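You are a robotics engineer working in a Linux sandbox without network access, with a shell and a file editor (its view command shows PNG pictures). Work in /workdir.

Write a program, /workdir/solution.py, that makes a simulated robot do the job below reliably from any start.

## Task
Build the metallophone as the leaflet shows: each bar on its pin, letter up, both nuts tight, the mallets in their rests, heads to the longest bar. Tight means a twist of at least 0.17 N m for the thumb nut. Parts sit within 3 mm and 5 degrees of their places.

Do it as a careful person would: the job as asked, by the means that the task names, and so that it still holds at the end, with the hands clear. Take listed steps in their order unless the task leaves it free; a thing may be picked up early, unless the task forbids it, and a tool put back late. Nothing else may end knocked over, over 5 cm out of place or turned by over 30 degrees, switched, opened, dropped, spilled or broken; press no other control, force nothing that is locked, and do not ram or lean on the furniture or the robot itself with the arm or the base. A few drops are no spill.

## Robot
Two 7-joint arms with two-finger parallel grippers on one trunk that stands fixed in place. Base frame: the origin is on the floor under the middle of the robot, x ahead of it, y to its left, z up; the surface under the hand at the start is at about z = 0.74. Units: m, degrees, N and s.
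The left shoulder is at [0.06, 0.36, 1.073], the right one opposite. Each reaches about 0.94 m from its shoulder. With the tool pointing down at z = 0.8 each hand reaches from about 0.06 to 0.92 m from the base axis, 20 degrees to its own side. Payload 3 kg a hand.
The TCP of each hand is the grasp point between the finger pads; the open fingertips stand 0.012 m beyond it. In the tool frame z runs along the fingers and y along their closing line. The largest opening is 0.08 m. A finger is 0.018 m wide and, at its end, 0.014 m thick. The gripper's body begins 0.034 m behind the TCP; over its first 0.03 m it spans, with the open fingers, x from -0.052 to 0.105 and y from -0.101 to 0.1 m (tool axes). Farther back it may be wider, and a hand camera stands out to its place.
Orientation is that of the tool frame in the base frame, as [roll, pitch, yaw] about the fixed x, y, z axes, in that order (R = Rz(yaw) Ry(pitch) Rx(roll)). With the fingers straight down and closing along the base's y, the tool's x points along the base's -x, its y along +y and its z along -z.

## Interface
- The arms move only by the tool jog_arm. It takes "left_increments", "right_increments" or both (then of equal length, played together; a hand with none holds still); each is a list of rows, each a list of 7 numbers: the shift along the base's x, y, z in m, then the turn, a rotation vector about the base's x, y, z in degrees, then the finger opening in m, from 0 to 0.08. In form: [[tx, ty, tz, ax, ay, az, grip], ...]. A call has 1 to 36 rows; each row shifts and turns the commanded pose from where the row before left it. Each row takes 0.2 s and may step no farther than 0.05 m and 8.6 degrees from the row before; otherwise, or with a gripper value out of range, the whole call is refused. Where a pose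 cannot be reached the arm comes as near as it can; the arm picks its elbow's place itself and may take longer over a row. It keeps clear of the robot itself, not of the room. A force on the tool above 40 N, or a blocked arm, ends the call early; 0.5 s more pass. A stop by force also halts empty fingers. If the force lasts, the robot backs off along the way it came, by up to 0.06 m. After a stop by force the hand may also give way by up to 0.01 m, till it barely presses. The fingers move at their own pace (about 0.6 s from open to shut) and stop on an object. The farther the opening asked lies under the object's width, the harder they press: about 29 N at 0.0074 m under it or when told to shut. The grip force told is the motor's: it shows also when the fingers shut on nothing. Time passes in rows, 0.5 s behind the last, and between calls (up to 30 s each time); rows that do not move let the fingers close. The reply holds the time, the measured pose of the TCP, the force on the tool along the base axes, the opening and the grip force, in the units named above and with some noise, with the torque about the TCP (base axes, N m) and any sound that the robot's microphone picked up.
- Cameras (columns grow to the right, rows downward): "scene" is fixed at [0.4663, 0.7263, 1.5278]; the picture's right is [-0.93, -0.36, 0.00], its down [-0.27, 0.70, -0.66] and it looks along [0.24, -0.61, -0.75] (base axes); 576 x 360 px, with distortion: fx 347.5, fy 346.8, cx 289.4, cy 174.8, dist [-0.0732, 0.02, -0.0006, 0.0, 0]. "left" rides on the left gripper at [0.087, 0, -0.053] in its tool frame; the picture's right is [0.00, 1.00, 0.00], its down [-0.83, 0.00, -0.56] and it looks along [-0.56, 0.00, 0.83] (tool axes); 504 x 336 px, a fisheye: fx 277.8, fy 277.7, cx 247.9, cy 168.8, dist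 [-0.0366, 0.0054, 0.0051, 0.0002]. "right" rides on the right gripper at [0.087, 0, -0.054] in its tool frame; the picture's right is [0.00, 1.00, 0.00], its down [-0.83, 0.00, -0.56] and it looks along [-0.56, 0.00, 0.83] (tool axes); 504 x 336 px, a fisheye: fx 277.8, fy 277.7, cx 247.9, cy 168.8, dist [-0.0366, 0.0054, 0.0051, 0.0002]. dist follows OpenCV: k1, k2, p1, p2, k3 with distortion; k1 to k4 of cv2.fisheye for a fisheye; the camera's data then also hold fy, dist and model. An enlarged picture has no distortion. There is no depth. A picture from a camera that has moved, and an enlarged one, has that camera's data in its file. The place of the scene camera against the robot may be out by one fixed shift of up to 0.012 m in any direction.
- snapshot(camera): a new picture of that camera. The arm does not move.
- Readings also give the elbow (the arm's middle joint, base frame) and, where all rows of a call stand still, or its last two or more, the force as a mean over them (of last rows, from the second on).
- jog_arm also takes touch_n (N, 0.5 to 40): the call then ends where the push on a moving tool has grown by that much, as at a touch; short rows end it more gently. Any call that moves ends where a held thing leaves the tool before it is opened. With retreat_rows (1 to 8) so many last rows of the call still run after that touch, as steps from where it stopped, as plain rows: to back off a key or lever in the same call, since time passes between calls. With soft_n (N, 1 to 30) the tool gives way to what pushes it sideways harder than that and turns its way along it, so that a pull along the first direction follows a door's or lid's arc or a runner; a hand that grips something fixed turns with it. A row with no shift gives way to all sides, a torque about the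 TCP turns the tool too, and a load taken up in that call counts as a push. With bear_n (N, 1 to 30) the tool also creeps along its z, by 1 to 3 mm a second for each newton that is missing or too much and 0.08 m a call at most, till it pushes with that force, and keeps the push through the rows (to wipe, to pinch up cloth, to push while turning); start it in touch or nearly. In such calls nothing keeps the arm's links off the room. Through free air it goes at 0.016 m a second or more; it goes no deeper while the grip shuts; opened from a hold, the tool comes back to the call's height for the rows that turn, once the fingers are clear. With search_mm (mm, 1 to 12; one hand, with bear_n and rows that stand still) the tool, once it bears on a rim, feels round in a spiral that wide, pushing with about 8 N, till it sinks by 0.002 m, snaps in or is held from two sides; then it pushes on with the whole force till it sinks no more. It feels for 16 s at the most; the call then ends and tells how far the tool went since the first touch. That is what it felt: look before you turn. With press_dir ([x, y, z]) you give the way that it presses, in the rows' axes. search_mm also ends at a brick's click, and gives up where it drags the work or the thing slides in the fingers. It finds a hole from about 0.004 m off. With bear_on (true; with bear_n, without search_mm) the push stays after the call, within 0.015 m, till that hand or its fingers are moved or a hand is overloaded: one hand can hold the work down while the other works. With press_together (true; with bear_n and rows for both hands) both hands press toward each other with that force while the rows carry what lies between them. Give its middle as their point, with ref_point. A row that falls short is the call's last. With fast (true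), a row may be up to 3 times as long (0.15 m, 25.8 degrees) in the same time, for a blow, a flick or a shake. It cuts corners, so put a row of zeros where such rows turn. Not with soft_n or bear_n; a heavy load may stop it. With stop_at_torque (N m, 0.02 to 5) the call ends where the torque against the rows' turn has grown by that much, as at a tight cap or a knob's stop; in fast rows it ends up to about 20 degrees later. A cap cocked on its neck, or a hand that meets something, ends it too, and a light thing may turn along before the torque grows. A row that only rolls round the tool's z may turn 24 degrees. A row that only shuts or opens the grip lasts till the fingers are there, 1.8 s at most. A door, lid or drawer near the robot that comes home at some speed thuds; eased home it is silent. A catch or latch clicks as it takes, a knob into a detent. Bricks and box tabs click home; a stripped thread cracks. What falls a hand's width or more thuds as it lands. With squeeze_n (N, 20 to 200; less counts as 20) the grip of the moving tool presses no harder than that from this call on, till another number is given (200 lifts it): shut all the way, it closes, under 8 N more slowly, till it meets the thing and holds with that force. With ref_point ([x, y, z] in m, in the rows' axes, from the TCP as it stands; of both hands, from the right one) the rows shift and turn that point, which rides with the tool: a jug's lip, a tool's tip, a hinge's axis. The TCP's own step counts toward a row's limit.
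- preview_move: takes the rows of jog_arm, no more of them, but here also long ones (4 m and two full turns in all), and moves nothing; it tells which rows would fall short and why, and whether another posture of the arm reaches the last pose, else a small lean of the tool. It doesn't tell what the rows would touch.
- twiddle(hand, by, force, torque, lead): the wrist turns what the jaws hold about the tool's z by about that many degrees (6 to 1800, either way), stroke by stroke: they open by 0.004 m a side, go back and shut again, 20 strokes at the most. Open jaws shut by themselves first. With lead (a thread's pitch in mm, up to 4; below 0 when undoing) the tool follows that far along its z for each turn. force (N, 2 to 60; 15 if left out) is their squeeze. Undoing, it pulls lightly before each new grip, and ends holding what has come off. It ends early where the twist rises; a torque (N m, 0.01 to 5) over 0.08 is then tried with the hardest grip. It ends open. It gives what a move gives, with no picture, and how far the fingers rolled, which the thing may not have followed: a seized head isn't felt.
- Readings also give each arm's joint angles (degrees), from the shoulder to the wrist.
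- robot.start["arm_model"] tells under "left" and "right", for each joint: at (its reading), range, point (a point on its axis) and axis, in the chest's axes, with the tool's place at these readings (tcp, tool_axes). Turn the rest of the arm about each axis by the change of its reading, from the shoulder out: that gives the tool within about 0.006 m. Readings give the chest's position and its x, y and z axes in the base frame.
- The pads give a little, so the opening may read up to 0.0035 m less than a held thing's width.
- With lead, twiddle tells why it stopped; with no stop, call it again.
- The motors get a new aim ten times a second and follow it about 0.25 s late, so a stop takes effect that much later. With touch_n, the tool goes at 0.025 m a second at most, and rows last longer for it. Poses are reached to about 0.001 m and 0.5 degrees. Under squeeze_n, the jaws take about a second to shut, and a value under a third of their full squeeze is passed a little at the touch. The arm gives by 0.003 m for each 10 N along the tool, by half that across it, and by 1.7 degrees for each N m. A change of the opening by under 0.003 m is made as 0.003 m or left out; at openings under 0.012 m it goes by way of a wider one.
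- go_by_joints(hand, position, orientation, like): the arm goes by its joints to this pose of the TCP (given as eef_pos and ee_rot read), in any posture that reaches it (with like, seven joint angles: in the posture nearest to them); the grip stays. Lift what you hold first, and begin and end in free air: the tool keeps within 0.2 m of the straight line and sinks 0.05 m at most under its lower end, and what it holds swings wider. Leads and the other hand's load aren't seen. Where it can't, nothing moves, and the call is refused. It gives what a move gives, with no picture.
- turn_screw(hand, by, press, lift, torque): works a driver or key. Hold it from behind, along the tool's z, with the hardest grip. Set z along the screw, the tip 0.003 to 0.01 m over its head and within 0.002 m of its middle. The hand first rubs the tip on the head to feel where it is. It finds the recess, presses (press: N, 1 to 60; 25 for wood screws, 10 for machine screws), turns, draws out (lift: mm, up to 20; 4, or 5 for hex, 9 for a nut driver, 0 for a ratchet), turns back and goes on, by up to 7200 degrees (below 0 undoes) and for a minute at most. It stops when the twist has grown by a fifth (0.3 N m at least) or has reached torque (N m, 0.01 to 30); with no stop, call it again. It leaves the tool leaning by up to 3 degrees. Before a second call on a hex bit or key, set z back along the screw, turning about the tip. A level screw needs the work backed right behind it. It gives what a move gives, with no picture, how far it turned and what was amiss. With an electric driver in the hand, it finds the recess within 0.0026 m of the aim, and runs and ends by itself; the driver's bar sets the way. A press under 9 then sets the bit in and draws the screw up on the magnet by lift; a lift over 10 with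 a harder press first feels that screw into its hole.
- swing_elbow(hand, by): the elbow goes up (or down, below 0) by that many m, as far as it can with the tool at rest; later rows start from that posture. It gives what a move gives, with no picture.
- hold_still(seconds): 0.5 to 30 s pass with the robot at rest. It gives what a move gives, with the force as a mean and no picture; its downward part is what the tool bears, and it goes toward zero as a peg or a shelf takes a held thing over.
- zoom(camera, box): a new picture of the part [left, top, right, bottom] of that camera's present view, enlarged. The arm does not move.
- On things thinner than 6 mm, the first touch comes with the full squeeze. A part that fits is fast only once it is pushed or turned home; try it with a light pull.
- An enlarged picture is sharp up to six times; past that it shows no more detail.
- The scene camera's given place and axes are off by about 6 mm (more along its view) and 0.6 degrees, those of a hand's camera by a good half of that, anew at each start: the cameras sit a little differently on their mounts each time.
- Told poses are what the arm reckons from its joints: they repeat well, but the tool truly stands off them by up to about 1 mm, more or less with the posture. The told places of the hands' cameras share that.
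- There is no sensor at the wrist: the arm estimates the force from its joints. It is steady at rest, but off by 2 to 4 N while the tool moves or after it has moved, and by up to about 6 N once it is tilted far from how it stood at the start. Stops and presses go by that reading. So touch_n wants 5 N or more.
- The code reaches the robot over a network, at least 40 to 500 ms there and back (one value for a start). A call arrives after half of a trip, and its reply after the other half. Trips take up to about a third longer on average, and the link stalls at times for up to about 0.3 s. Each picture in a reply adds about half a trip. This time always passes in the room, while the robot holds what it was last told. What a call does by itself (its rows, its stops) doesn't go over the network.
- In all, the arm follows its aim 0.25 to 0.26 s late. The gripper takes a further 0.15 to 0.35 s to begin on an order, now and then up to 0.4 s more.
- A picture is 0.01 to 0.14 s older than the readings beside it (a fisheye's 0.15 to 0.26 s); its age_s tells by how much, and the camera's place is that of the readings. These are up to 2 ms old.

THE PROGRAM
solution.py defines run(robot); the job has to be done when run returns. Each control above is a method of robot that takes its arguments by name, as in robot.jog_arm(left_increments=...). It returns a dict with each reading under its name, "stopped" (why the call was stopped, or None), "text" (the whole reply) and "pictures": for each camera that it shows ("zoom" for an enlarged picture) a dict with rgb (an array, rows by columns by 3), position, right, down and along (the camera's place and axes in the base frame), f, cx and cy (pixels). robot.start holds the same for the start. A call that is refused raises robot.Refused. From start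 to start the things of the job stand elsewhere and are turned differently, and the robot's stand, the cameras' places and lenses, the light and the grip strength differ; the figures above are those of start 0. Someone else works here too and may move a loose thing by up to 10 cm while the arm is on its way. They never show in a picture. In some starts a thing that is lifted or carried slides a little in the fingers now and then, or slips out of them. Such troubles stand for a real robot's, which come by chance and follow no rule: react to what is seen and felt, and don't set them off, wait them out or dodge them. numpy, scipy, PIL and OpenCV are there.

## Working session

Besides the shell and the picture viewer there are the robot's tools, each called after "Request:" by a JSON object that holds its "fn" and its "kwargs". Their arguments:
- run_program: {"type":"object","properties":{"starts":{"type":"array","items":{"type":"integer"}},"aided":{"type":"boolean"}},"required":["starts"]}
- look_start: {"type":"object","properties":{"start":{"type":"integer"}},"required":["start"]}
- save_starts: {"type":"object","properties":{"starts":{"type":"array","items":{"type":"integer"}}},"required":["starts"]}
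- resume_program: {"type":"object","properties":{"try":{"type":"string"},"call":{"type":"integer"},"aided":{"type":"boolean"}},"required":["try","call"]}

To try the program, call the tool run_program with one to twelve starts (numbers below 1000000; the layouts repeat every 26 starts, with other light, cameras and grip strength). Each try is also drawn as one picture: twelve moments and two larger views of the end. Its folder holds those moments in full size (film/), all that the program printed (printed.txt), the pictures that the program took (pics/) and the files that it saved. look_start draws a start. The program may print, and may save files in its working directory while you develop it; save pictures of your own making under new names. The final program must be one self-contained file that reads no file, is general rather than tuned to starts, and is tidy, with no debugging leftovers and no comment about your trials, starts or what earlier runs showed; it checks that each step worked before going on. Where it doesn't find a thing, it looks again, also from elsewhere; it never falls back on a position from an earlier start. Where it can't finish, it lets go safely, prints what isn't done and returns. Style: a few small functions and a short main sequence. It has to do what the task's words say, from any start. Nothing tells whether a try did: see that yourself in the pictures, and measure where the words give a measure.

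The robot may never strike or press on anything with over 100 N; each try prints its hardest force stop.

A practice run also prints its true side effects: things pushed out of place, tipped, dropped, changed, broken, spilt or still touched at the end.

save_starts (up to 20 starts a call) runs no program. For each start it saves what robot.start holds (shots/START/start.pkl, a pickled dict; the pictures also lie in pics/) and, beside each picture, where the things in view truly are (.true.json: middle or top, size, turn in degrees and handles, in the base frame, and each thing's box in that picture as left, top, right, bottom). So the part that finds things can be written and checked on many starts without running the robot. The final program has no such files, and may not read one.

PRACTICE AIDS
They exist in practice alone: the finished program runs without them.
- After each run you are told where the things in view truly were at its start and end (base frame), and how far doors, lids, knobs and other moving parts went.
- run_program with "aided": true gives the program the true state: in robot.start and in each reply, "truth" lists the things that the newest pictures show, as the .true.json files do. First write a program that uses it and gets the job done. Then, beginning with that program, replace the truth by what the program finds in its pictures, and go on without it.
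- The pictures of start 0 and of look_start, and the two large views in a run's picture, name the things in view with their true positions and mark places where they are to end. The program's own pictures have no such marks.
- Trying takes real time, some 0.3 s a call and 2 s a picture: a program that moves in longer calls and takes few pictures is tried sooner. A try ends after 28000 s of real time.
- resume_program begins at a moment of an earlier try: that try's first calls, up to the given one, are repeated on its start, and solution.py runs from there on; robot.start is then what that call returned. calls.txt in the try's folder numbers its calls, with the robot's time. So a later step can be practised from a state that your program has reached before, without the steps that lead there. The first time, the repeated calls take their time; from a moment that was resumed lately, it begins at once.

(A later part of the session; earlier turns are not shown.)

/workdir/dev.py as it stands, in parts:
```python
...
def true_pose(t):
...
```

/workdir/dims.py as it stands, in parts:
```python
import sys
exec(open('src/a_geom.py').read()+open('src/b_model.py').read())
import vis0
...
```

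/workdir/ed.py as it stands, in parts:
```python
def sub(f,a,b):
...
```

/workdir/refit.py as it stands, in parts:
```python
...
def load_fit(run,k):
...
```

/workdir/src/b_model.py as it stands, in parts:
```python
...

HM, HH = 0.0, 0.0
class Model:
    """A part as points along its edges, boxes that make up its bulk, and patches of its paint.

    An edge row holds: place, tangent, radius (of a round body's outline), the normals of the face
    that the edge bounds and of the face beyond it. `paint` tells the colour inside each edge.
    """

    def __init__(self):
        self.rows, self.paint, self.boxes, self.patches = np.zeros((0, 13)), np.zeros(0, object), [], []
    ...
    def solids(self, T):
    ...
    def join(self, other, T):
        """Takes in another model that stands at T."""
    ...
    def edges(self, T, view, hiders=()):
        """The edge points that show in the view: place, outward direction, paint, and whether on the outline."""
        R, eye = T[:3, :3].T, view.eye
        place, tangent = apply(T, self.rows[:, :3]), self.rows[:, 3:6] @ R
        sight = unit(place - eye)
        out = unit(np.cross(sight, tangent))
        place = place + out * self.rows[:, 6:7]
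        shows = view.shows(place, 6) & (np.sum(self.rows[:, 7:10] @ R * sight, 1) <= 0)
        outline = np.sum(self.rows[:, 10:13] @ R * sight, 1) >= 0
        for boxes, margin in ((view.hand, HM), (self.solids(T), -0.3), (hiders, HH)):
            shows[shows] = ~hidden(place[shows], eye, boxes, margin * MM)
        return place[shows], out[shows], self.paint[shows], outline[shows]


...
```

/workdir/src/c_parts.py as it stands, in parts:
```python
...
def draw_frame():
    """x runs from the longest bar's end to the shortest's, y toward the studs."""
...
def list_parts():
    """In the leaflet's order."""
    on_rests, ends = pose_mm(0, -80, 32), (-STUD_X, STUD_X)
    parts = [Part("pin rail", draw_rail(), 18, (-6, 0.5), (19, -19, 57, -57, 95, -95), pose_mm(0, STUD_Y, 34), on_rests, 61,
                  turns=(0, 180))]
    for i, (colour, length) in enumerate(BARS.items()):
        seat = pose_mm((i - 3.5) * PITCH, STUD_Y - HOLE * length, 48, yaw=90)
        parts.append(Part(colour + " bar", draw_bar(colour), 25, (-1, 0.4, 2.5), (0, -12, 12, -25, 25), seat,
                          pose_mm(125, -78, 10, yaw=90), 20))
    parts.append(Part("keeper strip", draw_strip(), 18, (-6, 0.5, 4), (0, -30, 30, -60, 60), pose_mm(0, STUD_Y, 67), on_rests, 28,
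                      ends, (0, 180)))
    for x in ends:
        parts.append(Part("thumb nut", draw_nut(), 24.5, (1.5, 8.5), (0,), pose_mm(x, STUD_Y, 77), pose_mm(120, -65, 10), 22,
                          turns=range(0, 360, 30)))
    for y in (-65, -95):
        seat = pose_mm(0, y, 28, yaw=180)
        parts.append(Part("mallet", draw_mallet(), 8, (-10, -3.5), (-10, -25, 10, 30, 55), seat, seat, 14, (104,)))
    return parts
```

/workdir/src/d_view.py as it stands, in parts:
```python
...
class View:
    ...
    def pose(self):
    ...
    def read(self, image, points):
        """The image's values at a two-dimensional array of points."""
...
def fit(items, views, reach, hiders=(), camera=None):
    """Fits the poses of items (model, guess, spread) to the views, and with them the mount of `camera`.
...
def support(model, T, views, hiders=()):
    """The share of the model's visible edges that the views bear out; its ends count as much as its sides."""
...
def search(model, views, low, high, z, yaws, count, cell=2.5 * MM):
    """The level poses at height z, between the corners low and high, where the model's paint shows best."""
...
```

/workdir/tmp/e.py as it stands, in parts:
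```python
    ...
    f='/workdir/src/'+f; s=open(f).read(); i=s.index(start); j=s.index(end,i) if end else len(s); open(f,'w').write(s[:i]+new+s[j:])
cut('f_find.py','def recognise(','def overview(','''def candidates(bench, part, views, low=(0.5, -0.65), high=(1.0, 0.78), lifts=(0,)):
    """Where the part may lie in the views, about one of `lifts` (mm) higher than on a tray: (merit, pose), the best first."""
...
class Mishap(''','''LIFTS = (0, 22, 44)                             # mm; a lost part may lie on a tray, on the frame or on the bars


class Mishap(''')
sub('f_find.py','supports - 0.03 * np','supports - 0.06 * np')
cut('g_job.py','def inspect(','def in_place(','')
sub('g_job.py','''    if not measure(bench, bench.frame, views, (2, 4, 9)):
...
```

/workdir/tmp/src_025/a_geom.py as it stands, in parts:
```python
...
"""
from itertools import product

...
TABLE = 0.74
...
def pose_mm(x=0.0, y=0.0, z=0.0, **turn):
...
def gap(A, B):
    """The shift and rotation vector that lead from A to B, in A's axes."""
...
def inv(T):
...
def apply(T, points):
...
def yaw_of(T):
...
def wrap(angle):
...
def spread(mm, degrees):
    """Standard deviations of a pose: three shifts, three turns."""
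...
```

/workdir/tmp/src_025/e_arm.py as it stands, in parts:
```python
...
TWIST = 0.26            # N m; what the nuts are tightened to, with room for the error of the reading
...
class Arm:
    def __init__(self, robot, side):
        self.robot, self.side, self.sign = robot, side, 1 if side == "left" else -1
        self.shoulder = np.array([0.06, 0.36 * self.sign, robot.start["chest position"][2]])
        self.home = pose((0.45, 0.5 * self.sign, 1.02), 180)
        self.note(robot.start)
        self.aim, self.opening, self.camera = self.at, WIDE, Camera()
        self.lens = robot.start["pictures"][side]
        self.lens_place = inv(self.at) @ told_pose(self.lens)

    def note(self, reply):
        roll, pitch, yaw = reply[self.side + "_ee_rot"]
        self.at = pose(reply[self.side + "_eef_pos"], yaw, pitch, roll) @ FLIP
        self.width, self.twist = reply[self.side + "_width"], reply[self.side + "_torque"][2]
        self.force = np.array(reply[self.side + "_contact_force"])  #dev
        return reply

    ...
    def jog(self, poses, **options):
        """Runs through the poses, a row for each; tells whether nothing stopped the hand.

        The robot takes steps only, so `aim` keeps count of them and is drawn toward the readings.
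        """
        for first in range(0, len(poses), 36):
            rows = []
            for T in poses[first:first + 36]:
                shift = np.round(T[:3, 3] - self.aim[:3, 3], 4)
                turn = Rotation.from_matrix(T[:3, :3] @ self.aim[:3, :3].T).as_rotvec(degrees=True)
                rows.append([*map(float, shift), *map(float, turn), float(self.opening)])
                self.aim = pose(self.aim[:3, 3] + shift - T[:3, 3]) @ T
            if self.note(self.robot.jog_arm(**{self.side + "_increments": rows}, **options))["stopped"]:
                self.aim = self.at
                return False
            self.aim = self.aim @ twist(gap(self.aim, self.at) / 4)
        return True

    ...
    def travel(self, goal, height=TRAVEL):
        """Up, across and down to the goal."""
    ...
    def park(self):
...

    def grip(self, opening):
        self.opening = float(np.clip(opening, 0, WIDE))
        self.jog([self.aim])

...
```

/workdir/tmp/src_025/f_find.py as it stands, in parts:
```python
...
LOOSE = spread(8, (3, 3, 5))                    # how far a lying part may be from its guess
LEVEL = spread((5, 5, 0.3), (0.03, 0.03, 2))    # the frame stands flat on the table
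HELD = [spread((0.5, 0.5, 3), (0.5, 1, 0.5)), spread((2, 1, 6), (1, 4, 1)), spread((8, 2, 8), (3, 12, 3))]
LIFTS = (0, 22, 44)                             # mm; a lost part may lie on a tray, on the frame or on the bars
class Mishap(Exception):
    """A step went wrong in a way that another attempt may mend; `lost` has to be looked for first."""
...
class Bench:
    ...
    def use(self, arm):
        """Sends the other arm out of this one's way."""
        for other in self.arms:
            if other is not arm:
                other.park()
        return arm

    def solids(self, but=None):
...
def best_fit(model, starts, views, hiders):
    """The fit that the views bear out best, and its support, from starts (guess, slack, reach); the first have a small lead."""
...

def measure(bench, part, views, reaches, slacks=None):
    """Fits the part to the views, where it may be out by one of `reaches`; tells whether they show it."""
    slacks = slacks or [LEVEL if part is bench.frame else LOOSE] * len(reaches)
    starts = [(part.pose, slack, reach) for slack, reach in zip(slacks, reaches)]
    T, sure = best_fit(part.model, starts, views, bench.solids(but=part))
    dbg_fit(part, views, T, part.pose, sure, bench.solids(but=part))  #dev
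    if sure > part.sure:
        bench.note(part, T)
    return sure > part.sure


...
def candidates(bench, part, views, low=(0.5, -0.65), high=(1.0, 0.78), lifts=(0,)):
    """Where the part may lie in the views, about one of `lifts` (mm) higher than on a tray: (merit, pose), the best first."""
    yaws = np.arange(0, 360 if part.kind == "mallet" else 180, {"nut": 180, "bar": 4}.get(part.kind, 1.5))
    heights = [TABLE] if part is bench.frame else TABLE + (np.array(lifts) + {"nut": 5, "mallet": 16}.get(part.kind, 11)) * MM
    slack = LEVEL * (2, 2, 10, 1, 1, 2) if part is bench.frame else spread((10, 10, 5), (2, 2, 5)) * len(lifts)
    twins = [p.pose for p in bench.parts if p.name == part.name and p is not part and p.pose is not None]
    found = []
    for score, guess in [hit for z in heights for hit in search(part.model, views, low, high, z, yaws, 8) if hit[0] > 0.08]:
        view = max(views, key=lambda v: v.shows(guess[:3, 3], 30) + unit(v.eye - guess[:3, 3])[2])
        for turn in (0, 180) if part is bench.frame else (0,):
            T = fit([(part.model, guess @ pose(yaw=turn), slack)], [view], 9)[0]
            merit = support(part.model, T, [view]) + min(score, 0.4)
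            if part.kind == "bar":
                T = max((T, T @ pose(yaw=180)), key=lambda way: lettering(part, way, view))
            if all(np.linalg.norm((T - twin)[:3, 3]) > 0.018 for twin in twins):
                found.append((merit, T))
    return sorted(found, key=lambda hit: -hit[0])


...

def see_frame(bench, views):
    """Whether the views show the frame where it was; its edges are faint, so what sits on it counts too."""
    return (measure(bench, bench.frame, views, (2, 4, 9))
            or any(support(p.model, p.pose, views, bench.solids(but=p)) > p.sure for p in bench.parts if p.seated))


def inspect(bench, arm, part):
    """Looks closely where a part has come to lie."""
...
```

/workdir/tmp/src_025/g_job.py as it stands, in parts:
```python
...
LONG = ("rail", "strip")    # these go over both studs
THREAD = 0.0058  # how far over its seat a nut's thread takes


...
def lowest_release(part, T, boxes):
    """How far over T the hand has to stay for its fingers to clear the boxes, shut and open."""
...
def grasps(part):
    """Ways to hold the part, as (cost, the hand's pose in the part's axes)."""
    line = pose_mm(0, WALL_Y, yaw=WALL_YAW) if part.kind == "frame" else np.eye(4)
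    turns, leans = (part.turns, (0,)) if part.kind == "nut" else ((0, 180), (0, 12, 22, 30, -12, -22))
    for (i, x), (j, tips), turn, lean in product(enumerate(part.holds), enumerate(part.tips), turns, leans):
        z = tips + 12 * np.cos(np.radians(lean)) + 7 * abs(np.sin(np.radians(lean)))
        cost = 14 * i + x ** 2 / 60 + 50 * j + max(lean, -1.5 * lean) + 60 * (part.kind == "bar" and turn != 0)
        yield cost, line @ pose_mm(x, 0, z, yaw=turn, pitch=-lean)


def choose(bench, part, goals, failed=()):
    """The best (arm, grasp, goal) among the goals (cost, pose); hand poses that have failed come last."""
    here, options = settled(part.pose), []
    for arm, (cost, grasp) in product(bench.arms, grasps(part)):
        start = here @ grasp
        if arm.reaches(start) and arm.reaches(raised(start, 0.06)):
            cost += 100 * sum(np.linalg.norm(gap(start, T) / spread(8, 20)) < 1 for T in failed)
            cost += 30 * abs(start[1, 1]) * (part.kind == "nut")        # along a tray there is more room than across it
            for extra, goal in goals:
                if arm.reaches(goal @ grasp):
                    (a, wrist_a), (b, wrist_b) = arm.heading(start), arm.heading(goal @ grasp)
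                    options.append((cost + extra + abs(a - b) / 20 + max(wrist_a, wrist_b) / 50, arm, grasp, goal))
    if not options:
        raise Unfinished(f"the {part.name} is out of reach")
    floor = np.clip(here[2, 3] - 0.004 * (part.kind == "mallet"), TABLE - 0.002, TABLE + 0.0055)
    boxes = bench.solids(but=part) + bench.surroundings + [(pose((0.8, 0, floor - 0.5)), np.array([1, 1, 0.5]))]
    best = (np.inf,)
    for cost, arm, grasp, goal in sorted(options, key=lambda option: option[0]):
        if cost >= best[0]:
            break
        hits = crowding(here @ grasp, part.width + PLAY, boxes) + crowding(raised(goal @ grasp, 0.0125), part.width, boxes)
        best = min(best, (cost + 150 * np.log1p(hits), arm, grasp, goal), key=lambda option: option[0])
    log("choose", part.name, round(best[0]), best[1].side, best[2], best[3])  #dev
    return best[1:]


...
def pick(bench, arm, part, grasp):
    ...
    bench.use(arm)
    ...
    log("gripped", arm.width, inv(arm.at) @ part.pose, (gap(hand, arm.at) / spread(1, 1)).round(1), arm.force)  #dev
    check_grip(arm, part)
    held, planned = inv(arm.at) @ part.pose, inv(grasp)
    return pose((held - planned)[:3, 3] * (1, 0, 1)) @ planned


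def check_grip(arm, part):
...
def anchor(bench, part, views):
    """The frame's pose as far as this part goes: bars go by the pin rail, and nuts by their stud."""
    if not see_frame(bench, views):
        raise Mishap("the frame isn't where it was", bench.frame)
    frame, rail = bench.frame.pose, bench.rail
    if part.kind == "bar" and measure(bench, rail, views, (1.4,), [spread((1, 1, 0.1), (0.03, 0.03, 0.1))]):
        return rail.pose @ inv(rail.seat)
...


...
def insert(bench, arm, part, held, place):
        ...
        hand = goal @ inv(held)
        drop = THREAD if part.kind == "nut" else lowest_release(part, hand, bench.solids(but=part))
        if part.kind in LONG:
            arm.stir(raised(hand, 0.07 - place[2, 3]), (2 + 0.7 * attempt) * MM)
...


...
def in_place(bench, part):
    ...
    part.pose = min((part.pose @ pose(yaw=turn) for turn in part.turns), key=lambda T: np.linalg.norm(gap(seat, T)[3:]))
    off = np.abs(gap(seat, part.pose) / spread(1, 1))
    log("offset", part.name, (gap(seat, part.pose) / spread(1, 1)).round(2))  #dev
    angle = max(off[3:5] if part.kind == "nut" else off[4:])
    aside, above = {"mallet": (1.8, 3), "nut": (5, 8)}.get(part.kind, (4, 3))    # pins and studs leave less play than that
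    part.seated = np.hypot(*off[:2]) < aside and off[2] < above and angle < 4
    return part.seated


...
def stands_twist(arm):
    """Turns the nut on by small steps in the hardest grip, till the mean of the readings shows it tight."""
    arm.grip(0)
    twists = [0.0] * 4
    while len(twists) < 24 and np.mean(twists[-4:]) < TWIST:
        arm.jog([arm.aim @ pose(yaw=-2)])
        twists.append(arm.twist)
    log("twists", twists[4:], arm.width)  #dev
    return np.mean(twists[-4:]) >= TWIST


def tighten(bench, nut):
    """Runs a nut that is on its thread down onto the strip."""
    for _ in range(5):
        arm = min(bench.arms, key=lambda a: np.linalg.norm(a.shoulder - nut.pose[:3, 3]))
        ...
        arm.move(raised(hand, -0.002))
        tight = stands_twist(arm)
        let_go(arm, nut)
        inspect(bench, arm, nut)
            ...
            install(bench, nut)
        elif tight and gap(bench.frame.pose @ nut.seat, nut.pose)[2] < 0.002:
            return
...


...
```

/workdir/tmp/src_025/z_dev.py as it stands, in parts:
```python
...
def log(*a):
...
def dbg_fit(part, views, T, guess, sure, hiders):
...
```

```bash
cd /workdir && cat > t_asm.py <<'E'
from refit import *
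import re,time,dev
PARTS=list_parts(); FR=draw_frame()
def cases(run):
    n=-1; last=None; out=[]
    for l in open(f'runs/{run}/log.txt'):
        if '=====' in l:
            name=l.split('===== ')[1].strip()
            c=[i for i,p in enumerate(PARTS) if p.name==name and i>n]
            n=c[0] if c else n
        m=re.search(r'fit#(\d+) frame',l)
        if m and n>=0: out.append((int(m[1]),n))
    return out
def asm(n):
    m=draw_frame()
    for p in PARTS[:n]: m.join(p.model,p.seat)
    return m
def job(a):
    run,k,n,cfg=a
    d=load_fit(run,k); V=d['views']
    tr=[t for t in d['truth'] if 'frame' in t['name']]
    if not tr: return None
    F=true_pose(tr[0])[1]; F[2,3]=TABLE
    own=sum(len(p.model.boxes) for p in PARTS[:n]); loose=d['hiders'][own:]
    rng=np.random.default_rng(k); res={}
    G=F@pose_mm(*rng.normal(0,1.8,2),yaw=rng.normal(0,.5))
    spot=apply(inv(F),V[0].eye+V[0].pose[:3,2]*0.13); spot[2]=0.04
    def err(T): return np.r_[(apply(inv(F)@T,spot)-spot)*1000,wrap(yaw_of(T)-yaw_of(F))]
    for name,(merged,zs,hm,hh,fine) in cfg.items():
        dev.HM,dev.HH=hm,hh; t=time.time()
        S=spread((5,5,zs),(.03,.03,2))
        T,s=best_fit(asm(n) if merged else FR,[(G,S,r) for r in (2,4,9)],V,loose if merged else d['hiders'])
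        if fine: T=fit([(FR,T,spread((fine,fine,.1),(.03,.03,fine/5)))],V,1.4,d['hiders'])[0]
        res[name]=np.r_[err(T),s,time.time()-t]
    return run,k,n,res
def bench(cfg,runs,step=3):
    import multiprocessing as mp
    A=[(r,k,n,cfg) for r in runs for k,n in cases(r)[::step] if os.path.exists(f'runs/{r}/fit{k:03d}.pkl')]
    with mp.Pool(2) as P: R=[r for r in P.map(job,A) if r]
    np.set_printoptions(precision=2,suppress=True,linewidth=170)
    for lo,hi in ((0,0),(1,8),(9,11),(12,13)):
        print('stage',lo,hi)
        for name in cfg:
            E=[]
            for r in runs:
                allr=np.array([x[3][name] for x in R if x[0]==r]); e=np.array([x[3][name] for x in R if x[0]==r and lo<=x[2]<=hi])
                if len(e): e[:,3]-=np.median(allr[:,3]); E.append(e)
            if E: E=np.vstack(E); print('  %-14s'%name,len(E),'rms',np.sqrt((E[:,:4]**2).mean(0)),'max',np.abs(E[:,:4]).max(0),'sup',np.percentile(E[:,4],[0,50]),'t %.2f'%E[:,5].mean())
    return R
E
cat > tmp/x.py <<'E'
import os; os.environ['OMP_NUM_THREADS']=os.environ['OPENBLAS_NUM_THREADS']='1'
from t_asm import *
R=bench(dict(old=(0,.3,0,0,0),old_m=(0,.3,2,1,0),asm=(1,.3,0,0,0),asm_m=(1,.3,2,1,0),asm_z=(1,2,2,1,0),asm_zf=(1,2,2,1,1),asm_f=(1,.3,2,1,1)),['025_start0','025_start5','025_start17'],4)
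E
time python3 - < tmp/x.py
```

```text
stage 0 0
  old            4 rms [0.99 0.7  0.19 0.15] max [1.45 0.83 0.25 0.22] sup [0.57 0.69] t 0.96
  old_m          4 rms [0.91 0.69 0.18 0.1 ] max [1.28 0.82 0.23 0.19] sup [0.58 0.7 ] t 0.87
  asm            4 rms [0.99 0.7  0.19 0.15] max [1.45 0.83 0.25 0.2 ] sup [0.57 0.69] t 0.82
  asm_m          4 rms [0.91 0.69 0.18 0.11] max [1.28 0.82 0.23 0.15] sup [0.58 0.7 ] t 0.83
  asm_z          4 rms [0.46 0.85 0.95 0.13] max [0.67 1.   1.28 0.15] sup [0.73 0.79] t 0.84
  asm_zf         4 rms [0.46 0.85 0.95 0.13] max [0.67 1.   1.28 0.16] sup [0.73 0.79] t 0.91
  asm_f          4 rms [0.93 0.7  0.2  0.12] max [1.29 0.82 0.25 0.19] sup [0.58 0.7 ] t 0.91
stage 1 8
  old            25 rms [0.63 0.49 0.17 0.33] max [1.25 1.33 0.46 0.69] sup [0.47 0.67] t 0.89
  old_m          25 rms [0.63 0.49 0.16 0.31] max [1.29 1.29 0.43 0.7 ] sup [0.5  0.69] t 0.75
  asm            25 rms [0.92 0.57 0.43 0.29] max [1.71 1.53 0.92 0.67] sup [0.55 0.71] t 2.65
  asm_m          25 rms [0.91 0.57 0.42 0.29] max [1.71 1.61 0.91 0.67] sup [0.55 0.71] t 2.44
  asm_z          25 rms [0.91 0.57 0.8  0.3 ] max [1.7  1.4  1.78 0.66] sup [0.54 0.71] t 2.46
  asm_zf         25 rms [0.78 0.58 0.8  0.3 ] max [1.53 1.86 1.79 0.65] sup [0.54 0.71] t 2.58
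  asm_f          25 rms [0.78 0.54 0.43 0.31] max [1.55 1.8  0.92 0.68] sup [0.55 0.71] t 2.54
stage 9 11
  old            18 rms [1.46 0.84 0.13 0.41] max [3.03 1.6  0.29 1.08] sup [0.36 0.49] t 0.86
  old_m          18 rms [1.7  0.81 0.12 0.4 ] max [3.76 1.52 0.27 0.92] sup [0.38 0.51] t 0.71
  asm            18 rms [1.16 1.04 0.52 0.24] max [1.9  2.04 1.22 0.59] sup [0.51 0.64] t 3.32
  asm_m          18 rms [1.19 1.04 0.48 0.25] max [1.9  2.05 1.16 0.68] sup [0.52 0.63] t 2.68
  asm_z          18 rms [1.3  1.17 0.79 0.25] max [2.47 2.32 1.77 0.58] sup [0.47 0.66] t 2.62
  asm_zf         18 rms [1.36 0.95 0.79 0.27] max [2.23 1.88 1.77 0.58] sup [0.47 0.66] t 2.82
  asm_f          18 rms [1.33 0.91 0.49 0.28] max [2.07 1.49 1.16 0.67] sup [0.52 0.63] t 2.84
stage 12 13
  old            6 rms [1.57 0.58 0.04 0.47] max [2.04 0.88 0.08 0.99] sup [0.51 0.6 ] t 0.75
  old_m          6 rms [1.48 0.62 0.04 0.7 ] max [2.04 0.83 0.06 1.24] sup [0.5  0.63] t 0.63
  asm            6 rms [1.67 0.59 0.41 0.54] max [2.09 1.2  0.79 0.78] sup [0.61 0.69] t 2.50
  asm_m          6 rms [1.68 0.58 0.33 0.47] max [2.15 1.19 0.67 0.65] sup [0.62 0.7 ] t 2.12
  asm_z          6 rms [1.81 0.65 0.67 0.48] max [2.3  1.36 1.31 0.65] sup [0.62 0.69] t 1.98
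  asm_zf         6 rms [1.79 0.64 0.67 0.48] max [2.29 1.05 1.3  0.64] sup [0.62 0.69] t 2.10
  asm_f          6 rms [1.68 0.56 0.33 0.49] max [2.19 0.84 0.67 0.66] sup [0.62 0.7 ] t 2.06
real	6m25.888s
user	12m10.707s
sys	0m2.194s
```

```bash
cd /workdir && cat > tmp/x.py <<'E'
import os; os.environ['OMP_NUM_THREADS']=os.environ['OPENBLAS_NUM_THREADS']='1'
from t_asm import *
np.set_printoptions(precision=1,suppress=True,linewidth=170)
for run in ('025_start0','025_start5','025_start17'):
    L=open(f'runs/{run}/log.txt').read().split('\n'); c=0
    for i,l in enumerate(L):
        if re.search('offset (keeper|thumb|mallet)',l):
            k=int(re.search(r'fit#(\d+)',L[i-1])[1]); d=load_fit(run,k); p=d['part']
            c+=p.kind=='strip'
            if c>4 and p.kind=='strip': continue
            for hm,hh in ((0,0),(2,1)):
                dev.HM,dev.HH=hm,hh; s=''
                for S,r in ((spread((2,2,.3),(.2,.2,1)),1.4),(LOOSE,2),(LOOSE,4),(LOOSE,9)):
                    T=fit([(p.model,d['guess'],S)],d['views'],r,d['hiders'])[0]
                    s+=' | %.2f %s'%(support(p.model,T,d['views'],d['hiders']),(gap(d['guess'],T)*1000)[:3])
                print(run[4:],k,p.kind,hh,s)
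E
time python3 - < tmp/x.py
```

```text
start0 143 strip 0  | 0.60 [-0.4  0.1 -0. ] | 0.58 [-2.  -0.5 -1.1] | 0.63 [0.6 0.5 3.7] | 0.63 [0.6 0.5 3.7]
start0 143 strip 1  | 0.61 [-0.4  0.1 -0. ] | 0.60 [-2.1 -0.5 -1.2] | 0.54 [-0.4  0.1  2.4] | 0.54 [-0.4  0.   2.4]
start0 156 strip 0  | 0.56 [-0.2 -0.1 -0.1] | 0.62 [ 1.8 -0.1 -3.5] | 0.62 [ 1.8 -0.1 -3.5] | 0.62 [ 1.8 -0.1 -3.5]
start0 156 strip 1  | 0.55 [-0.1 -0.2 -0.1] | 0.63 [ 1.7 -0.1 -3.5] | 0.63 [ 1.6 -0.1 -3.4] | 0.63 [ 1.6 -0.1 -3.4]
start0 167 strip 0  | 0.53 [ 0.5 -0.4 -0.1] | 0.60 [ 2.5 -0.  -3.4] | 0.60 [ 2.5 -0.  -3.4] | 0.61 [ 2.5 -0.  -3.4]
start0 167 strip 1  | 0.55 [ 0.6 -0.5 -0.1] | 0.63 [ 2.3 -0.1 -3.2] | 0.63 [ 2.2 -0.1 -3.1] | 0.62 [ 2.3 -0.  -3.2]
start0 180 strip 0  | 0.53 [ 0.6  0.  -0.1] | 0.62 [ 2.7  0.4 -4. ] | 0.62 [ 2.7  0.4 -4. ] | 0.62 [ 2.7  0.4 -3.9]
start0 180 strip 1  | 0.53 [ 0.7  0.  -0.1] | 0.63 [ 2.6  0.4 -3.7] | 0.63 [ 2.6  0.4 -3.8] | 0.63 [ 2.6  0.4 -3.8]
start5 140 strip 0  | 0.50 [-0.5 -1.1 -0.1] | 0.76 [-2.4 -1.2 -0.1] | 0.53 [-2.4 -2.2 -2. ] | 0.53 [-2.4 -2.1 -1.8]
start5 140 strip 1  | 0.48 [-1. -1. -0.] | 0.77 [-2.1 -1.2 -0.2] | 0.62 [-2.3 -1.6 -0.8] | 0.62 [-2.3 -1.6 -0.9]
start5 154 nut 0  | 0.66 [ 0.3 -1.3  0. ] | 0.74 [0.3 0.  2.7] | 0.75 [0.3 0.  2.7] | 0.76 [0.3 0.  2.7]
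start5 154 nut 1  | 0.66 [ 0.3 -1.3  0. ] | 0.75 [0.3 0.  2.7] | 0.75 [0.3 0.  2.7] | 0.75 [0.3 0.  2.7]
start5 156 nut 0  | 0.80 [-2.2 -0.1 -0.1] | 0.84 [-1.1  0.  -2.4] | 0.84 [-1.1  0.1 -2.4] | 0.84 [-1.1  0.  -2.3]
start5 156 nut 1  | 0.80 [-2.2 -0.1 -0.1] | 0.84 [-1.1  0.  -2.4] | 0.85 [-1.1  0.  -2.3] | 0.84 [-1.1  0.  -2.4]
start5 158 nut 0  | 0.81 [-0.1  0.1 -0. ] | 0.83 [-0.2 -0.   0.1] | 0.83 [-0.2 -0.   0.1] | 0.83 [-0.2 -0.   0.1]
start5 158 nut 1  | 0.81 [-0.1  0.1 -0. ] | 0.83 [-0.2 -0.   0.1] | 0.83 [-0.2 -0.   0.1] | 0.83 [-0.2 -0.   0.1]
start5 160 nut 0  | 0.78 [ 0.  -0.3 -0. ] | 0.81 [-0.3 -0.3  0.3] | 0.80 [-0.3 -0.3  0.4] | 0.81 [-0.2 -0.3  0.3]
start5 160 nut 1  | 0.78 [ 0.  -0.3 -0. ] | 0.81 [-0.3 -0.3  0.3] | 0.81 [-0.3 -0.3  0.3] | 0.80 [-0.2 -0.3  0.2]
start5 162 nut 0  | 0.85 [0.2 0.5 0. ] | 0.84 [-0.4  0.4  1. ] | 0.85 [-0.4  0.4  1. ] | 0.85 [-0.4  0.4  1. ]
start5 162 nut 1  | 0.85 [0.2 0.5 0. ] | 0.84 [-0.4  0.4  1. ] | 0.84 [-0.4  0.4  1. ] | 0.85 [-0.4  0.4  1. ]
start5 164 nut 0  | 0.87 [ 0.1 -0.2 -0. ] | 0.84 [ 0.3 -0.2 -0.3] | 0.85 [ 0.3 -0.2 -0.3] | 0.85 [ 0.2 -0.2 -0.3]
start5 164 nut 1  | 0.87 [ 0.1 -0.2 -0. ] | 0.84 [ 0.3 -0.2 -0.3] | 0.86 [ 0.3 -0.2 -0.3] | 0.85 [ 0.3 -0.2 -0.3]
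start17 134 strip 0  | 0.51 [-0.3  0.2 -0.1] | 0.66 [-0.2  0.3 -0.8] | 0.66 [-0.2  0.3 -0.8] | 0.64 [-0.3  0.3 -0.7]
start17 134 strip 1  | 0.51 [-0.3  0.2 -0.1] | 0.66 [-0.3  0.3 -0.8] | 0.65 [-0.2  0.3 -0.8] | 0.65 [-0.3  0.3 -0.7]
start17 147 strip 0  | 0.52 [-0.4  0.2 -0. ] | 0.51 [ 1.2 -0.4 -2.1] | 0.58 [ 0.8 -0.6 -2.2] | 0.58 [ 0.8 -0.6 -2.1]
start17 147 strip 1  | 0.52 [-0.4  0.2 -0. ] | 0.54 [-0.  -0.5 -0.8] | 0.59 [ 0.4 -0.5 -1.6] | 0.59 [ 0.4 -0.6 -1.5]
start17 156 nut 0  | 0.70 [-0.6 -1.8  0. ] | 0.76 [-0.5 -0.1  2.9] | 0.76 [-0.5 -0.1  3. ] | 0.76 [-0.5 -0.1  2.9]
start17 156 nut 1  | 0.70 [-0.6 -1.8  0. ] | 0.76 [-0.5 -0.1  2.9] | 0.76 [-0.5 -0.1  2.9] | 0.76 [-0.5 -0.   3. ]
start17 158 nut 0  | 0.31 [-1.2 -0.7 -0. ] | 0.79 [-0.4  0.1 -3.2] | 0.79 [-0.4  0.1 -3.2] | 0.80 [-0.4  0.1 -3.2]
start17 158 nut 1  | 0.31 [-1.2 -0.7 -0. ] | 0.77 [-0.4  0.1 -3.2] | 0.78 [-0.4  0.1 -3.3] | 0.78 [-0.4  0.1 -3.3]
start17 167 nut 0  | 0.54 [ 0.6 -1.8  0. ] | 0.75 [ 0.5 -0.6  2.8] | 0.75 [ 0.5 -0.5  2.9] | 0.75 [ 0.6 -0.6  2.7]
start17 167 nut 1  | 0.28 [ 0.5 -1.2  0. ] | 0.75 [ 0.5 -0.6  2.8] | 0.74 [ 0.5 -0.5  2.9] | 0.74 [ 0.5 -0.5  2.8]
start17 169 nut 0  | 0.71 [-1.7 -0.7 -0. ] | 0.78 [-0.1  0.  -3.1] | 0.77 [-0.   0.  -3.2] | 0.76 [-0.1  0.  -3.1]
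start17 169 nut 1  | 0.71 [-1.7 -0.7 -0. ] | 0.75 [-0.  -0.  -3.3] | 0.75 [ 0.  -0.  -3.3] | 0.75 [ 0.1 -0.  -3.4]
start17 178 mallet 0  | 0.63 [ 0.6 -0.5 -0. ] | 0.64 [ 0.4 -0.5 -1. ] | 0.64 [ 0.3 -0.5 -1. ] | 0.64 [ 0.3 -0.5 -1. ]
start17 178 mallet 1  | 0.63 [ 0.5 -0.5 -0. ] | 0.65 [ 0.3 -0.5 -1. ] | 0.64 [ 0.3 -0.5 -1. ] | 0.64 [ 0.3 -0.5 -1. ]
start17 187 mallet 0  | 0.52 [-0.5 -0.7  0. ] | 0.79 [-4.  -0.6  0.6] | 0.79 [-4.  -0.6  0.6] | 0.79 [-4.  -0.6  0.6]
start17 187 mallet 1  | 0.53 [-0.3 -0.7  0. ] | 0.79 [-4.  -0.6  0.6] | 0.79 [-4.  -0.6  0.6] | 0.79 [-4.  -0.6  0.6]
start17 224 mallet 0  | 0.69 [ 0.  -0.2 -0. ] | 0.70 [-0.6 -0.2 -1.2] | 0.68 [-0.5 -0.2 -1.1] | 0.69 [-0.5 -0.2 -1.1]
start17 224 mallet 1  | 0.68 [ 0.  -0.2 -0. ] | 0.71 [-0.6 -0.2 -1.2] | 0.69 [-0.5 -0.2 -1.1] | 0.70 [-0.5 -0.2 -1.1]
start17 226 mallet 0  | 0.72 [-0.2 -0.   0. ] | 0.72 [-0.9  0.  -0.7] | 0.72 [-0.9  0.  -0.7] | 0.73 [-0.9  0.  -0.7]
start17 226 mallet 1  | 0.72 [-0.2  0.   0. ] | 0.73 [-0.8  0.  -0.7] | 0.73 [-0.8  0.  -0.7] | 0.73 [-0.8  0.  -0.7]
real	0m42.303s
user	0m41.862s
sys	0m0.361s
```

```bash
cd /workdir && python3 - <<'E'
from ed import sub
sub('b_model.py','HM, HH = 0.0, 0.0\nclass Model:','class Model:')
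sub('b_model.py','((view.hand, HM), (self.solids(T), -0.3), (hiders, HH))','((view.hand, 2.0), (self.solids(T), -0.3), (hiders, 1.0))')
sub('c_parts.py','(-10, -25, 10, 30, 55), seat','(30, 10, -10, -25, 55), seat')

# --- arms
sub('a_geom.py','from itertools import product','from contextlib import suppress\nfrom itertools import product')
sub('e_arm.py','''self.home = pose((0.45, 0.5 * self.sign, 1.02), 180)''','''self.home = pose((0.66, 0.55 * self.sign, 1.02), 180)''')
sub('e_arm.py','''        self.width, self.twist = reply[self.side + "_width"], reply[self.side + "_torque"][2]
''','''        self.width, self.twist = reply[self.side + "_width"], reply[self.side + "_torque"][2]
        self.joints = reply[self.side + "_joint angles"]
''')
sub('e_arm.py','''            if self.note(self.robot.jog_arm(**{self.side + "_increments": rows}, **options))["stopped"]:
''','''            reply = self.note(self.robot.jog_arm(**{self.side + "_increments": rows}, **options))
            if reply["stopped"] or "out of reach" in reply["text"]:
''')
sub('e_arm.py','''    def grip(self, opening):''','''    def unwind(self):
        """Takes up the first posture again once the upper arm has crept round, which would bring the shoulder to its stop."""
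        if abs(self.joints[2]) > 55:
            log("UNWIND", self.side, self.joints)  #dev
            self.park()
            with suppress(self.robot.Refused):
                self.note(self.robot.go_by_joints(hand=self.side, position=self.home[:3, 3].tolist(), orientation=[180, 0, 180],
                                                  like=self.robot.start[self.side + "_joint angles"]))
                self.aim = self.at

    def grip(self, opening):''')

# --- finding
sub('f_find.py','''LEVEL = spread((5, 5, 0.3), (0.03, 0.03, 2))    # the frame stands flat on the table
''','''LEVEL = spread((5, 5, 1), (0.03, 0.03, 2))      # the frame stands flat on the table
CLOSE = spread((1, 1, 0.1), (0.03, 0.03, 0.15))  # for the last bit of a fit
''')
sub('f_find.py','''        """Sends the other arm out of this one's way."""
        for other in self.arms:
            if other is not arm:
                other.park()
        return arm
''','''        """Gets an arm with an empty hand ready, and sends the other one out of its way."""
        for other in self.arms:
            if other is not arm:
                other.park()
        arm.unwind()
        return arm

    def model(self, part):
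        """The frame's own edges are faint, so it is drawn with all that sits on it."""
        if part is not self.frame:
            return part.model
        whole = draw_frame()
        for other in self.parts:
            if other.seated:
                whole.join(other.model, other.seat)
        return whole
''')
sub('f_find.py','''def measure(bench, part, views, reaches, slacks=None):
    """Fits the part to the views, where it may be out by one of `reaches`; tells whether they show it."""
    slacks = slacks or [LEVEL if part is bench.frame else LOOSE] * len(reaches)
    starts = [(part.pose, slack, reach) for slack, reach in zip(slacks, reaches)]
    T, sure = best_fit(part.model, starts, views, bench.solids(but=part))
    dbg_fit(part, views, T, part.pose, sure, bench.solids(but=part))  #dev
''','''def measure(bench, part, views, reaches=(2, 4, 9), slacks=(LOOSE,) * 3):
    """Fits the part to the views, where it may be out by one of `reaches`; tells whether they show it."""
    hiders = bench.solids(but=part)
    if part is bench.frame:
        guess = pose((*part.pose[:2, 3], TABLE), yaw_of(part.pose))
        loose = [box for p in bench.parts if p.pose is not None and not p.seated for box in p.model.solids(p.pose)]
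        T, sure = best_fit(bench.model(part), [(guess, LEVEL, reach) for reach in reaches], views, loose)
        T = fit([(part.model, T, CLOSE)], views, 1.4, hiders)[0]
    else:
        T, sure = best_fit(part.model, [(part.pose, *start) for start in zip(slacks, reaches)], views, hiders)
    dbg_fit(part, views, T, part.pose, sure, hiders)  #dev
''')
sub('f_find.py','''    slack = LEVEL * (2, 2, 10, 1, 1, 2) if''','''    slack = LEVEL * (2, 2, 3, 1, 1, 2) if''')
sub('f_find.py','''    found = []
    for score, guess in [hit for z in heights for hit in search(part.model, views, low, high, z, yaws, 8) if hit[0] > 0.08]:''','''    model, found = bench.model(part), []
    for score, guess in [hit for z in heights for hit in search(model, views, low, high, z, yaws, 8) if hit[0] > 0.08]:''')
sub('f_find.py','''            T = fit([(part.model, guess @ pose(yaw=turn), slack)], [view], 9)[0]
            merit = support(part.model, T, [view]) + min(score, 0.4)''','''            T = fit([(model, guess @ pose(yaw=turn), slack)], [view], 9)[0]
            merit = support(model, T, [view]) + min(score, 0.4)''')
sub('f_find.py','''def see_frame(bench, views):
    """Whether the views show the frame where it was; its edges are faint, so what sits on it counts too."""
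    return (measure(bench, bench.frame, views, (2, 4, 9))
            or any(support(p.model, p.pose, views, bench.solids(but=p)) > p.sure for p in bench.parts if p.seated))


''','')
sub('f_find.py','''            see_frame(bench, views)
        if views and measure(bench, part, views, (2, 4, 9)):''','''            measure(bench, bench.frame, views)
        if views and measure(bench, part, views):''')

# --- job
sub('g_job.py','''THREAD = 0.0058  # how far over its seat a nut's thread takes
''','''DROPS = dict(nut=0.0058, mallet=0.004)  # how far over its seat a nut's thread takes, and a rest's notch takes over
''')
sub('g_job.py','''        cost = 14 * i + x ** 2 / 60 + 50 * j + max(lean, -1.5 * lean) + 60 * (part.kind == "bar" and turn != 0)
''','''        cost = 14 * i + (abs(x) - part.holds[0]) ** 2 / 60 + 50 * j + max(lean, -1.5 * lean)
        cost += 60 * (part.kind in ("bar", "mallet") and turn != 0)     # the camera is to see the hole, or the head
''')
sub('g_job.py','''    if not see_frame(bench, views):''','''    if not measure(bench, bench.frame, views):''')
sub('g_job.py','''measure(bench, rail, views, (1.4,), [spread((1, 1, 0.1), (0.03, 0.03, 0.1))])''','''measure(bench, rail, views, [1.4], [CLOSE])''')
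sub('g_job.py','''    check_grip(arm, part)
    arm.travel(goal)
''','''    check_grip(arm, part)
    if not arm.travel(goal):
        raise Mishap("the hand didn't get there", part)
''')
sub('g_job.py','''        drop = THREAD if part.kind == "nut" else lowest_release(part, hand, bench.solids(but=part))
''','''        drop = max(DROPS.get(part.kind, 0), lowest_release(part, hand, bench.solids(but=part)))
''')
sub('g_job.py','''    off = np.abs(gap(seat, part.pose) / spread(1, 1))
    log("offset", part.name, (gap(seat, part.pose) / spread(1, 1)).round(2))  #dev
    angle = max(off[3:5] if part.kind == "nut" else off[4:])
    aside, above = {"mallet": (1.8, 3), "nut": (5, 8)}.get(part.kind, (4, 3))    # pins and studs leave less play than that
    part.seated = np.hypot(*off[:2]) < aside and off[2] < above and angle < 4
''','''    off = gap(seat, part.pose) / spread(1, 1)
    log("offset", part.name, off.round(2))  #dev
    angle = np.abs(off[3:5] if part.kind == "nut" else off[4:]).max()
    aside, above = dict(mallet=(1.8, 3), nut=(5, 8), strip=(5, 6)).get(part.kind, (5, 4))   # on pins and studs, a miss is a gross one
    part.seated = np.hypot(*off[:2]) < aside and -7 < off[2] < above and angle < 4
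''')
sub('g_job.py','''    """Turns the nut on by small steps in the hardest grip, till the mean of the readings shows it tight."""
    arm.grip(0)
    twists = [0.0] * 4
    while len(twists) < 24 and np.mean(twists[-4:]) < TWIST:
        arm.jog([arm.aim @ pose(yaw=-2)])
        twists.append(arm.twist)
    log("twists", twists[4:], arm.width)  #dev
    return np.mean(twists[-4:]) >= TWIST
''','''    """Turns the nut on by small steps in the hardest grip, till the readings show it tight or its corners force the fingers apart."""
    arm.grip(0)
    twists, widths = [0.0] * 4, []
    for _ in range(24):
        arm.jog([arm.aim @ pose(yaw=-2)])
        twists.append(arm.twist)
        widths.append(arm.width)
        if np.mean(twists[-4:]) > TWIST or arm.width > min(widths) + 0.0007:
            log("twists", twists[4:], [round(w * 1000, 1) for w in widths])  #dev
            return True
    log("twists", twists[4:], [round(w * 1000, 1) for w in widths])  #dev
    return False
''')
sub('g_job.py','''    """Runs a nut that is on its thread down onto the strip."""
    for _ in range(5):''','''    """Runs a nut that is on its thread down onto the strip; one that doesn't look quite down has to stand the twist twice."""
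    stood = 0
    for _ in range(6):''')
sub('g_job.py','''        tight = stands_twist(arm)
''','''        stood = stood + 1 if stands_twist(arm) else 0
''')
sub('g_job.py','''        elif tight and gap(bench.frame.pose @ nut.seat, nut.pose)[2] < 0.002:''','''        elif stood > (gap(bench.frame.pose @ nut.seat, nut.pose)[2] > 0.002):''')
sub('g_job.py','''    log("choose", part.name, round(best[0]), best[1].side, best[2], best[3])  #dev''','''    log("choose", part.name, round(best[0]), best[1].side, best[2], best[3], best[1].joints)  #dev''')
E
sh mk.sh; cat t_choose.py | head -40
```

```text
from dev import *
import types,time,dev
dev.log=lambda *a: print(*map(dev._fmt,a))
for i in map(int,sys.argv[1:]):
    s=pickle.load(open(f'shots/{i}/start.pkl','rb')); b=Bench(types.SimpleNamespace(start=s))
    T=sorted([true_pose(t) for t in truth(i)],key=lambda t:-t[1][1,3])
    for p in [b.frame]+b.parts:
        k=p.name.split()[0] if p.kind=='bar' else p.kind
        j=[n for n,_ in T].index(k); p.pose=T.pop(j)[1]
    ys = np.array([p.pose[1, 3] for p in b.parts if p.kind == "bar"]); f=b.frame
    middle = (ys[ys > f.pose[1, 3]].min() + ys[ys < f.pose[1, 3]].max()) / 2
    ys=[p.pose[1,3] for p in b.parts]; b.surroundings=[(pose((1.3, y, TABLE)), np.array([0.49, 0.5, 0.15])) for y in (min(ys) - 0.535, max(ys) + 0.535)]
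    goal = pose((0.68, middle, TABLE), -90); t0=time.time(); choose(b,f,[(0,goal)]); f.pose=goal
    for p in b.parts:
        for k in range(2):
            goals=[(c,goal@pl@pose(yaw=t)) for c,pl in((0,p.seat),(45,p.rest))[:2-k] for t in p.turns]
            r=choose(b,p,goals); p.pose=r[2]
            if np.allclose(r[2][:3,3],(goal@p.seat)[:3,3]): print('     drop',lowest_release(p,r[2]@r[1],b.solids(but=p))); break
    print(time.time()-t0)
```

```bash
cd /workdir && python3 t_choose.py 0 13 17 5 | grep -E -A1 "mallet|rail|strip|frame" | cut -c1-120
```

```text
choose frame 7 left [0.0 1.3 34.0|0.0 0.0 -174.8] [680.0 84.0 740.0|0.0 0.0 -90.0] [16.7 -0.7 6.6 123.3 0.2 57.4 23.3]
choose pin rail 19 left [-19.0 0.0 6.0|0.0 0.0 180.0] [752.0 84.0 774.0|0.0 0.0 -90.0] [16.7 -0.7 6.6 123.3 0.2 57.4 23.
     drop 0.006499999999999999
--
choose keeper strip 38 right [0.0 0.0 7.7|0.0 22.0 180.0] [752.0 84.0 807.0|0.0 0.0 90.0] [9.6 -4.4 5.1 125.6 0.4 58.8 1
     drop 0.0
--
choose mallet 28 left [10.0 0.0 2.0|0.0 0.0 0.0] [615.0 84.0 768.0|0.0 0.0 90.0] [16.7 -0.7 6.6 123.3 0.2 57.4 23.3]
     drop 0.0
choose mallet 83 right [30.0 0.0 3.2|0.0 12.0 180.0] [585.0 84.0 768.0|0.0 0.0 90.0] [9.6 -4.4 5.1 125.6 0.4 58.8 14.3]
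     drop 0.0014999999999999996
--
choose frame 1 right [0.0 1.3 34.0|0.0 0.0 5.2] [680.0 -20.5 740.0|0.0 0.0 -90.0] [-0.3 -19.9 -0.1 141.4 0.0 58.5 -0.3]
choose pin rail 148 left [-57.0 0.0 7.9|0.0 -30.0 0.0] [600.0 -20.5 772.0|0.0 0.0 90.0] [-29.8 -16.2 -2.7 148.2 -1.0 47.
choose pin rail 0 left [19.0 0.0 6.0|0.0 0.0 0.0] [752.0 -20.5 774.0|0.0 0.0 90.0] [-29.8 -16.2 -2.7 148.2 -1.0 47.9 -31
     drop 0.006499999999999999
--
choose keeper strip 5 right [0.0 0.0 6.0|0.0 0.0 180.0] [752.0 -20.5 807.0|0.0 0.0 90.0] [-0.3 -19.9 -0.1 141.4 0.0 58.5
     drop 0.0
--
choose mallet 28 left [10.0 0.0 2.0|0.0 0.0 0.0] [615.0 -20.5 768.0|0.0 0.0 90.0] [-29.8 -16.2 -2.7 148.2 -1.0 47.9 -31.
     drop 0.0
choose mallet 100 right [-10.0 0.0 2.0|0.0 0.0 180.0] [585.0 -20.5 768.0|0.0 0.0 90.0] [-0.3 -19.9 -0.1 141.4 0.0 58.5 -
     drop 0.0
--
choose frame 6 left [0.0 1.3 34.0|0.0 0.0 -174.8] [680.0 180.5 740.0|0.0 0.0 -90.0] [3.3 -17.5 5.3 137.7 1.8 59.7 7.5]
choose pin rail 19 left [-19.0 0.0 6.0|0.0 0.0 180.0] [752.0 180.5 774.0|0.0 0.0 -90.0] [3.3 -17.5 5.3 137.7 1.8 59.7 7.
     drop 0.006499999999999999
--
choose keeper strip 51 right [0.0 0.0 6.0|0.0 0.0 180.0] [600.0 180.5 772.0|0.0 0.0 90.0] [12.7 18.3 5.1 97.1 -1.8 64.6 
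choose keeper strip 1 left [0.0 0.0 6.0|0.0 0.0 0.0] [752.0 180.5 807.0|0.0 0.0 90.0] [3.3 -17.5 5.3 137.7 1.8 59.7 7.5]
     drop 0.0
--
choose mallet 28 left [10.0 0.0 2.0|0.0 0.0 0.0] [615.0 180.5 768.0|0.0 0.0 90.0] [3.3 -17.5 5.3 137.7 1.8 59.7 7.5]
     drop 0.0
choose mallet 100 right [-10.0 0.0 2.0|0.0 0.0 180.0] [585.0 180.5 768.0|0.0 0.0 90.0] [12.7 18.3 5.1 97.1 -1.8 64.6 18.
     drop 0.0
--
choose frame 18 left [0.0 1.3 35.2|0.0 12.0 -174.8] [680.0 80.0 740.0|0.0 0.0 -90.0] [11.4 -10.1 6.1 138.0 1.4 52.1 16.5
choose pin rail 19 left [-19.0 0.0 6.0|0.0 0.0 180.0] [752.0 80.0 774.0|0.0 0.0 -90.0] [11.4 -10.1 6.1 138.0 1.4 52.1 16
     drop 0.006499999999999999
--
choose keeper strip 39 right [0.0 0.0 7.7|0.0 22.0 180.0] [752.0 80.0 807.0|0.0 0.0 90.0] [5.4 -5.2 2.9 128.4 0.3 56.8 8
     drop 0.0
--
choose mallet 28 left [10.0 0.0 2.0|0.0 0.0 0.0] [615.0 80.0 768.0|0.0 0.0 90.0] [11.4 -10.1 6.1 138.0 1.4 52.1 16.5]
     drop 0.0
choose mallet 86 right [10.0 0.0 2.0|0.0 0.0 180.0] [585.0 80.0 768.0|0.0 0.0 90.0] [5.4 -5.2 2.9 128.4 0.3 56.8 8.1]
     drop 0.0
```

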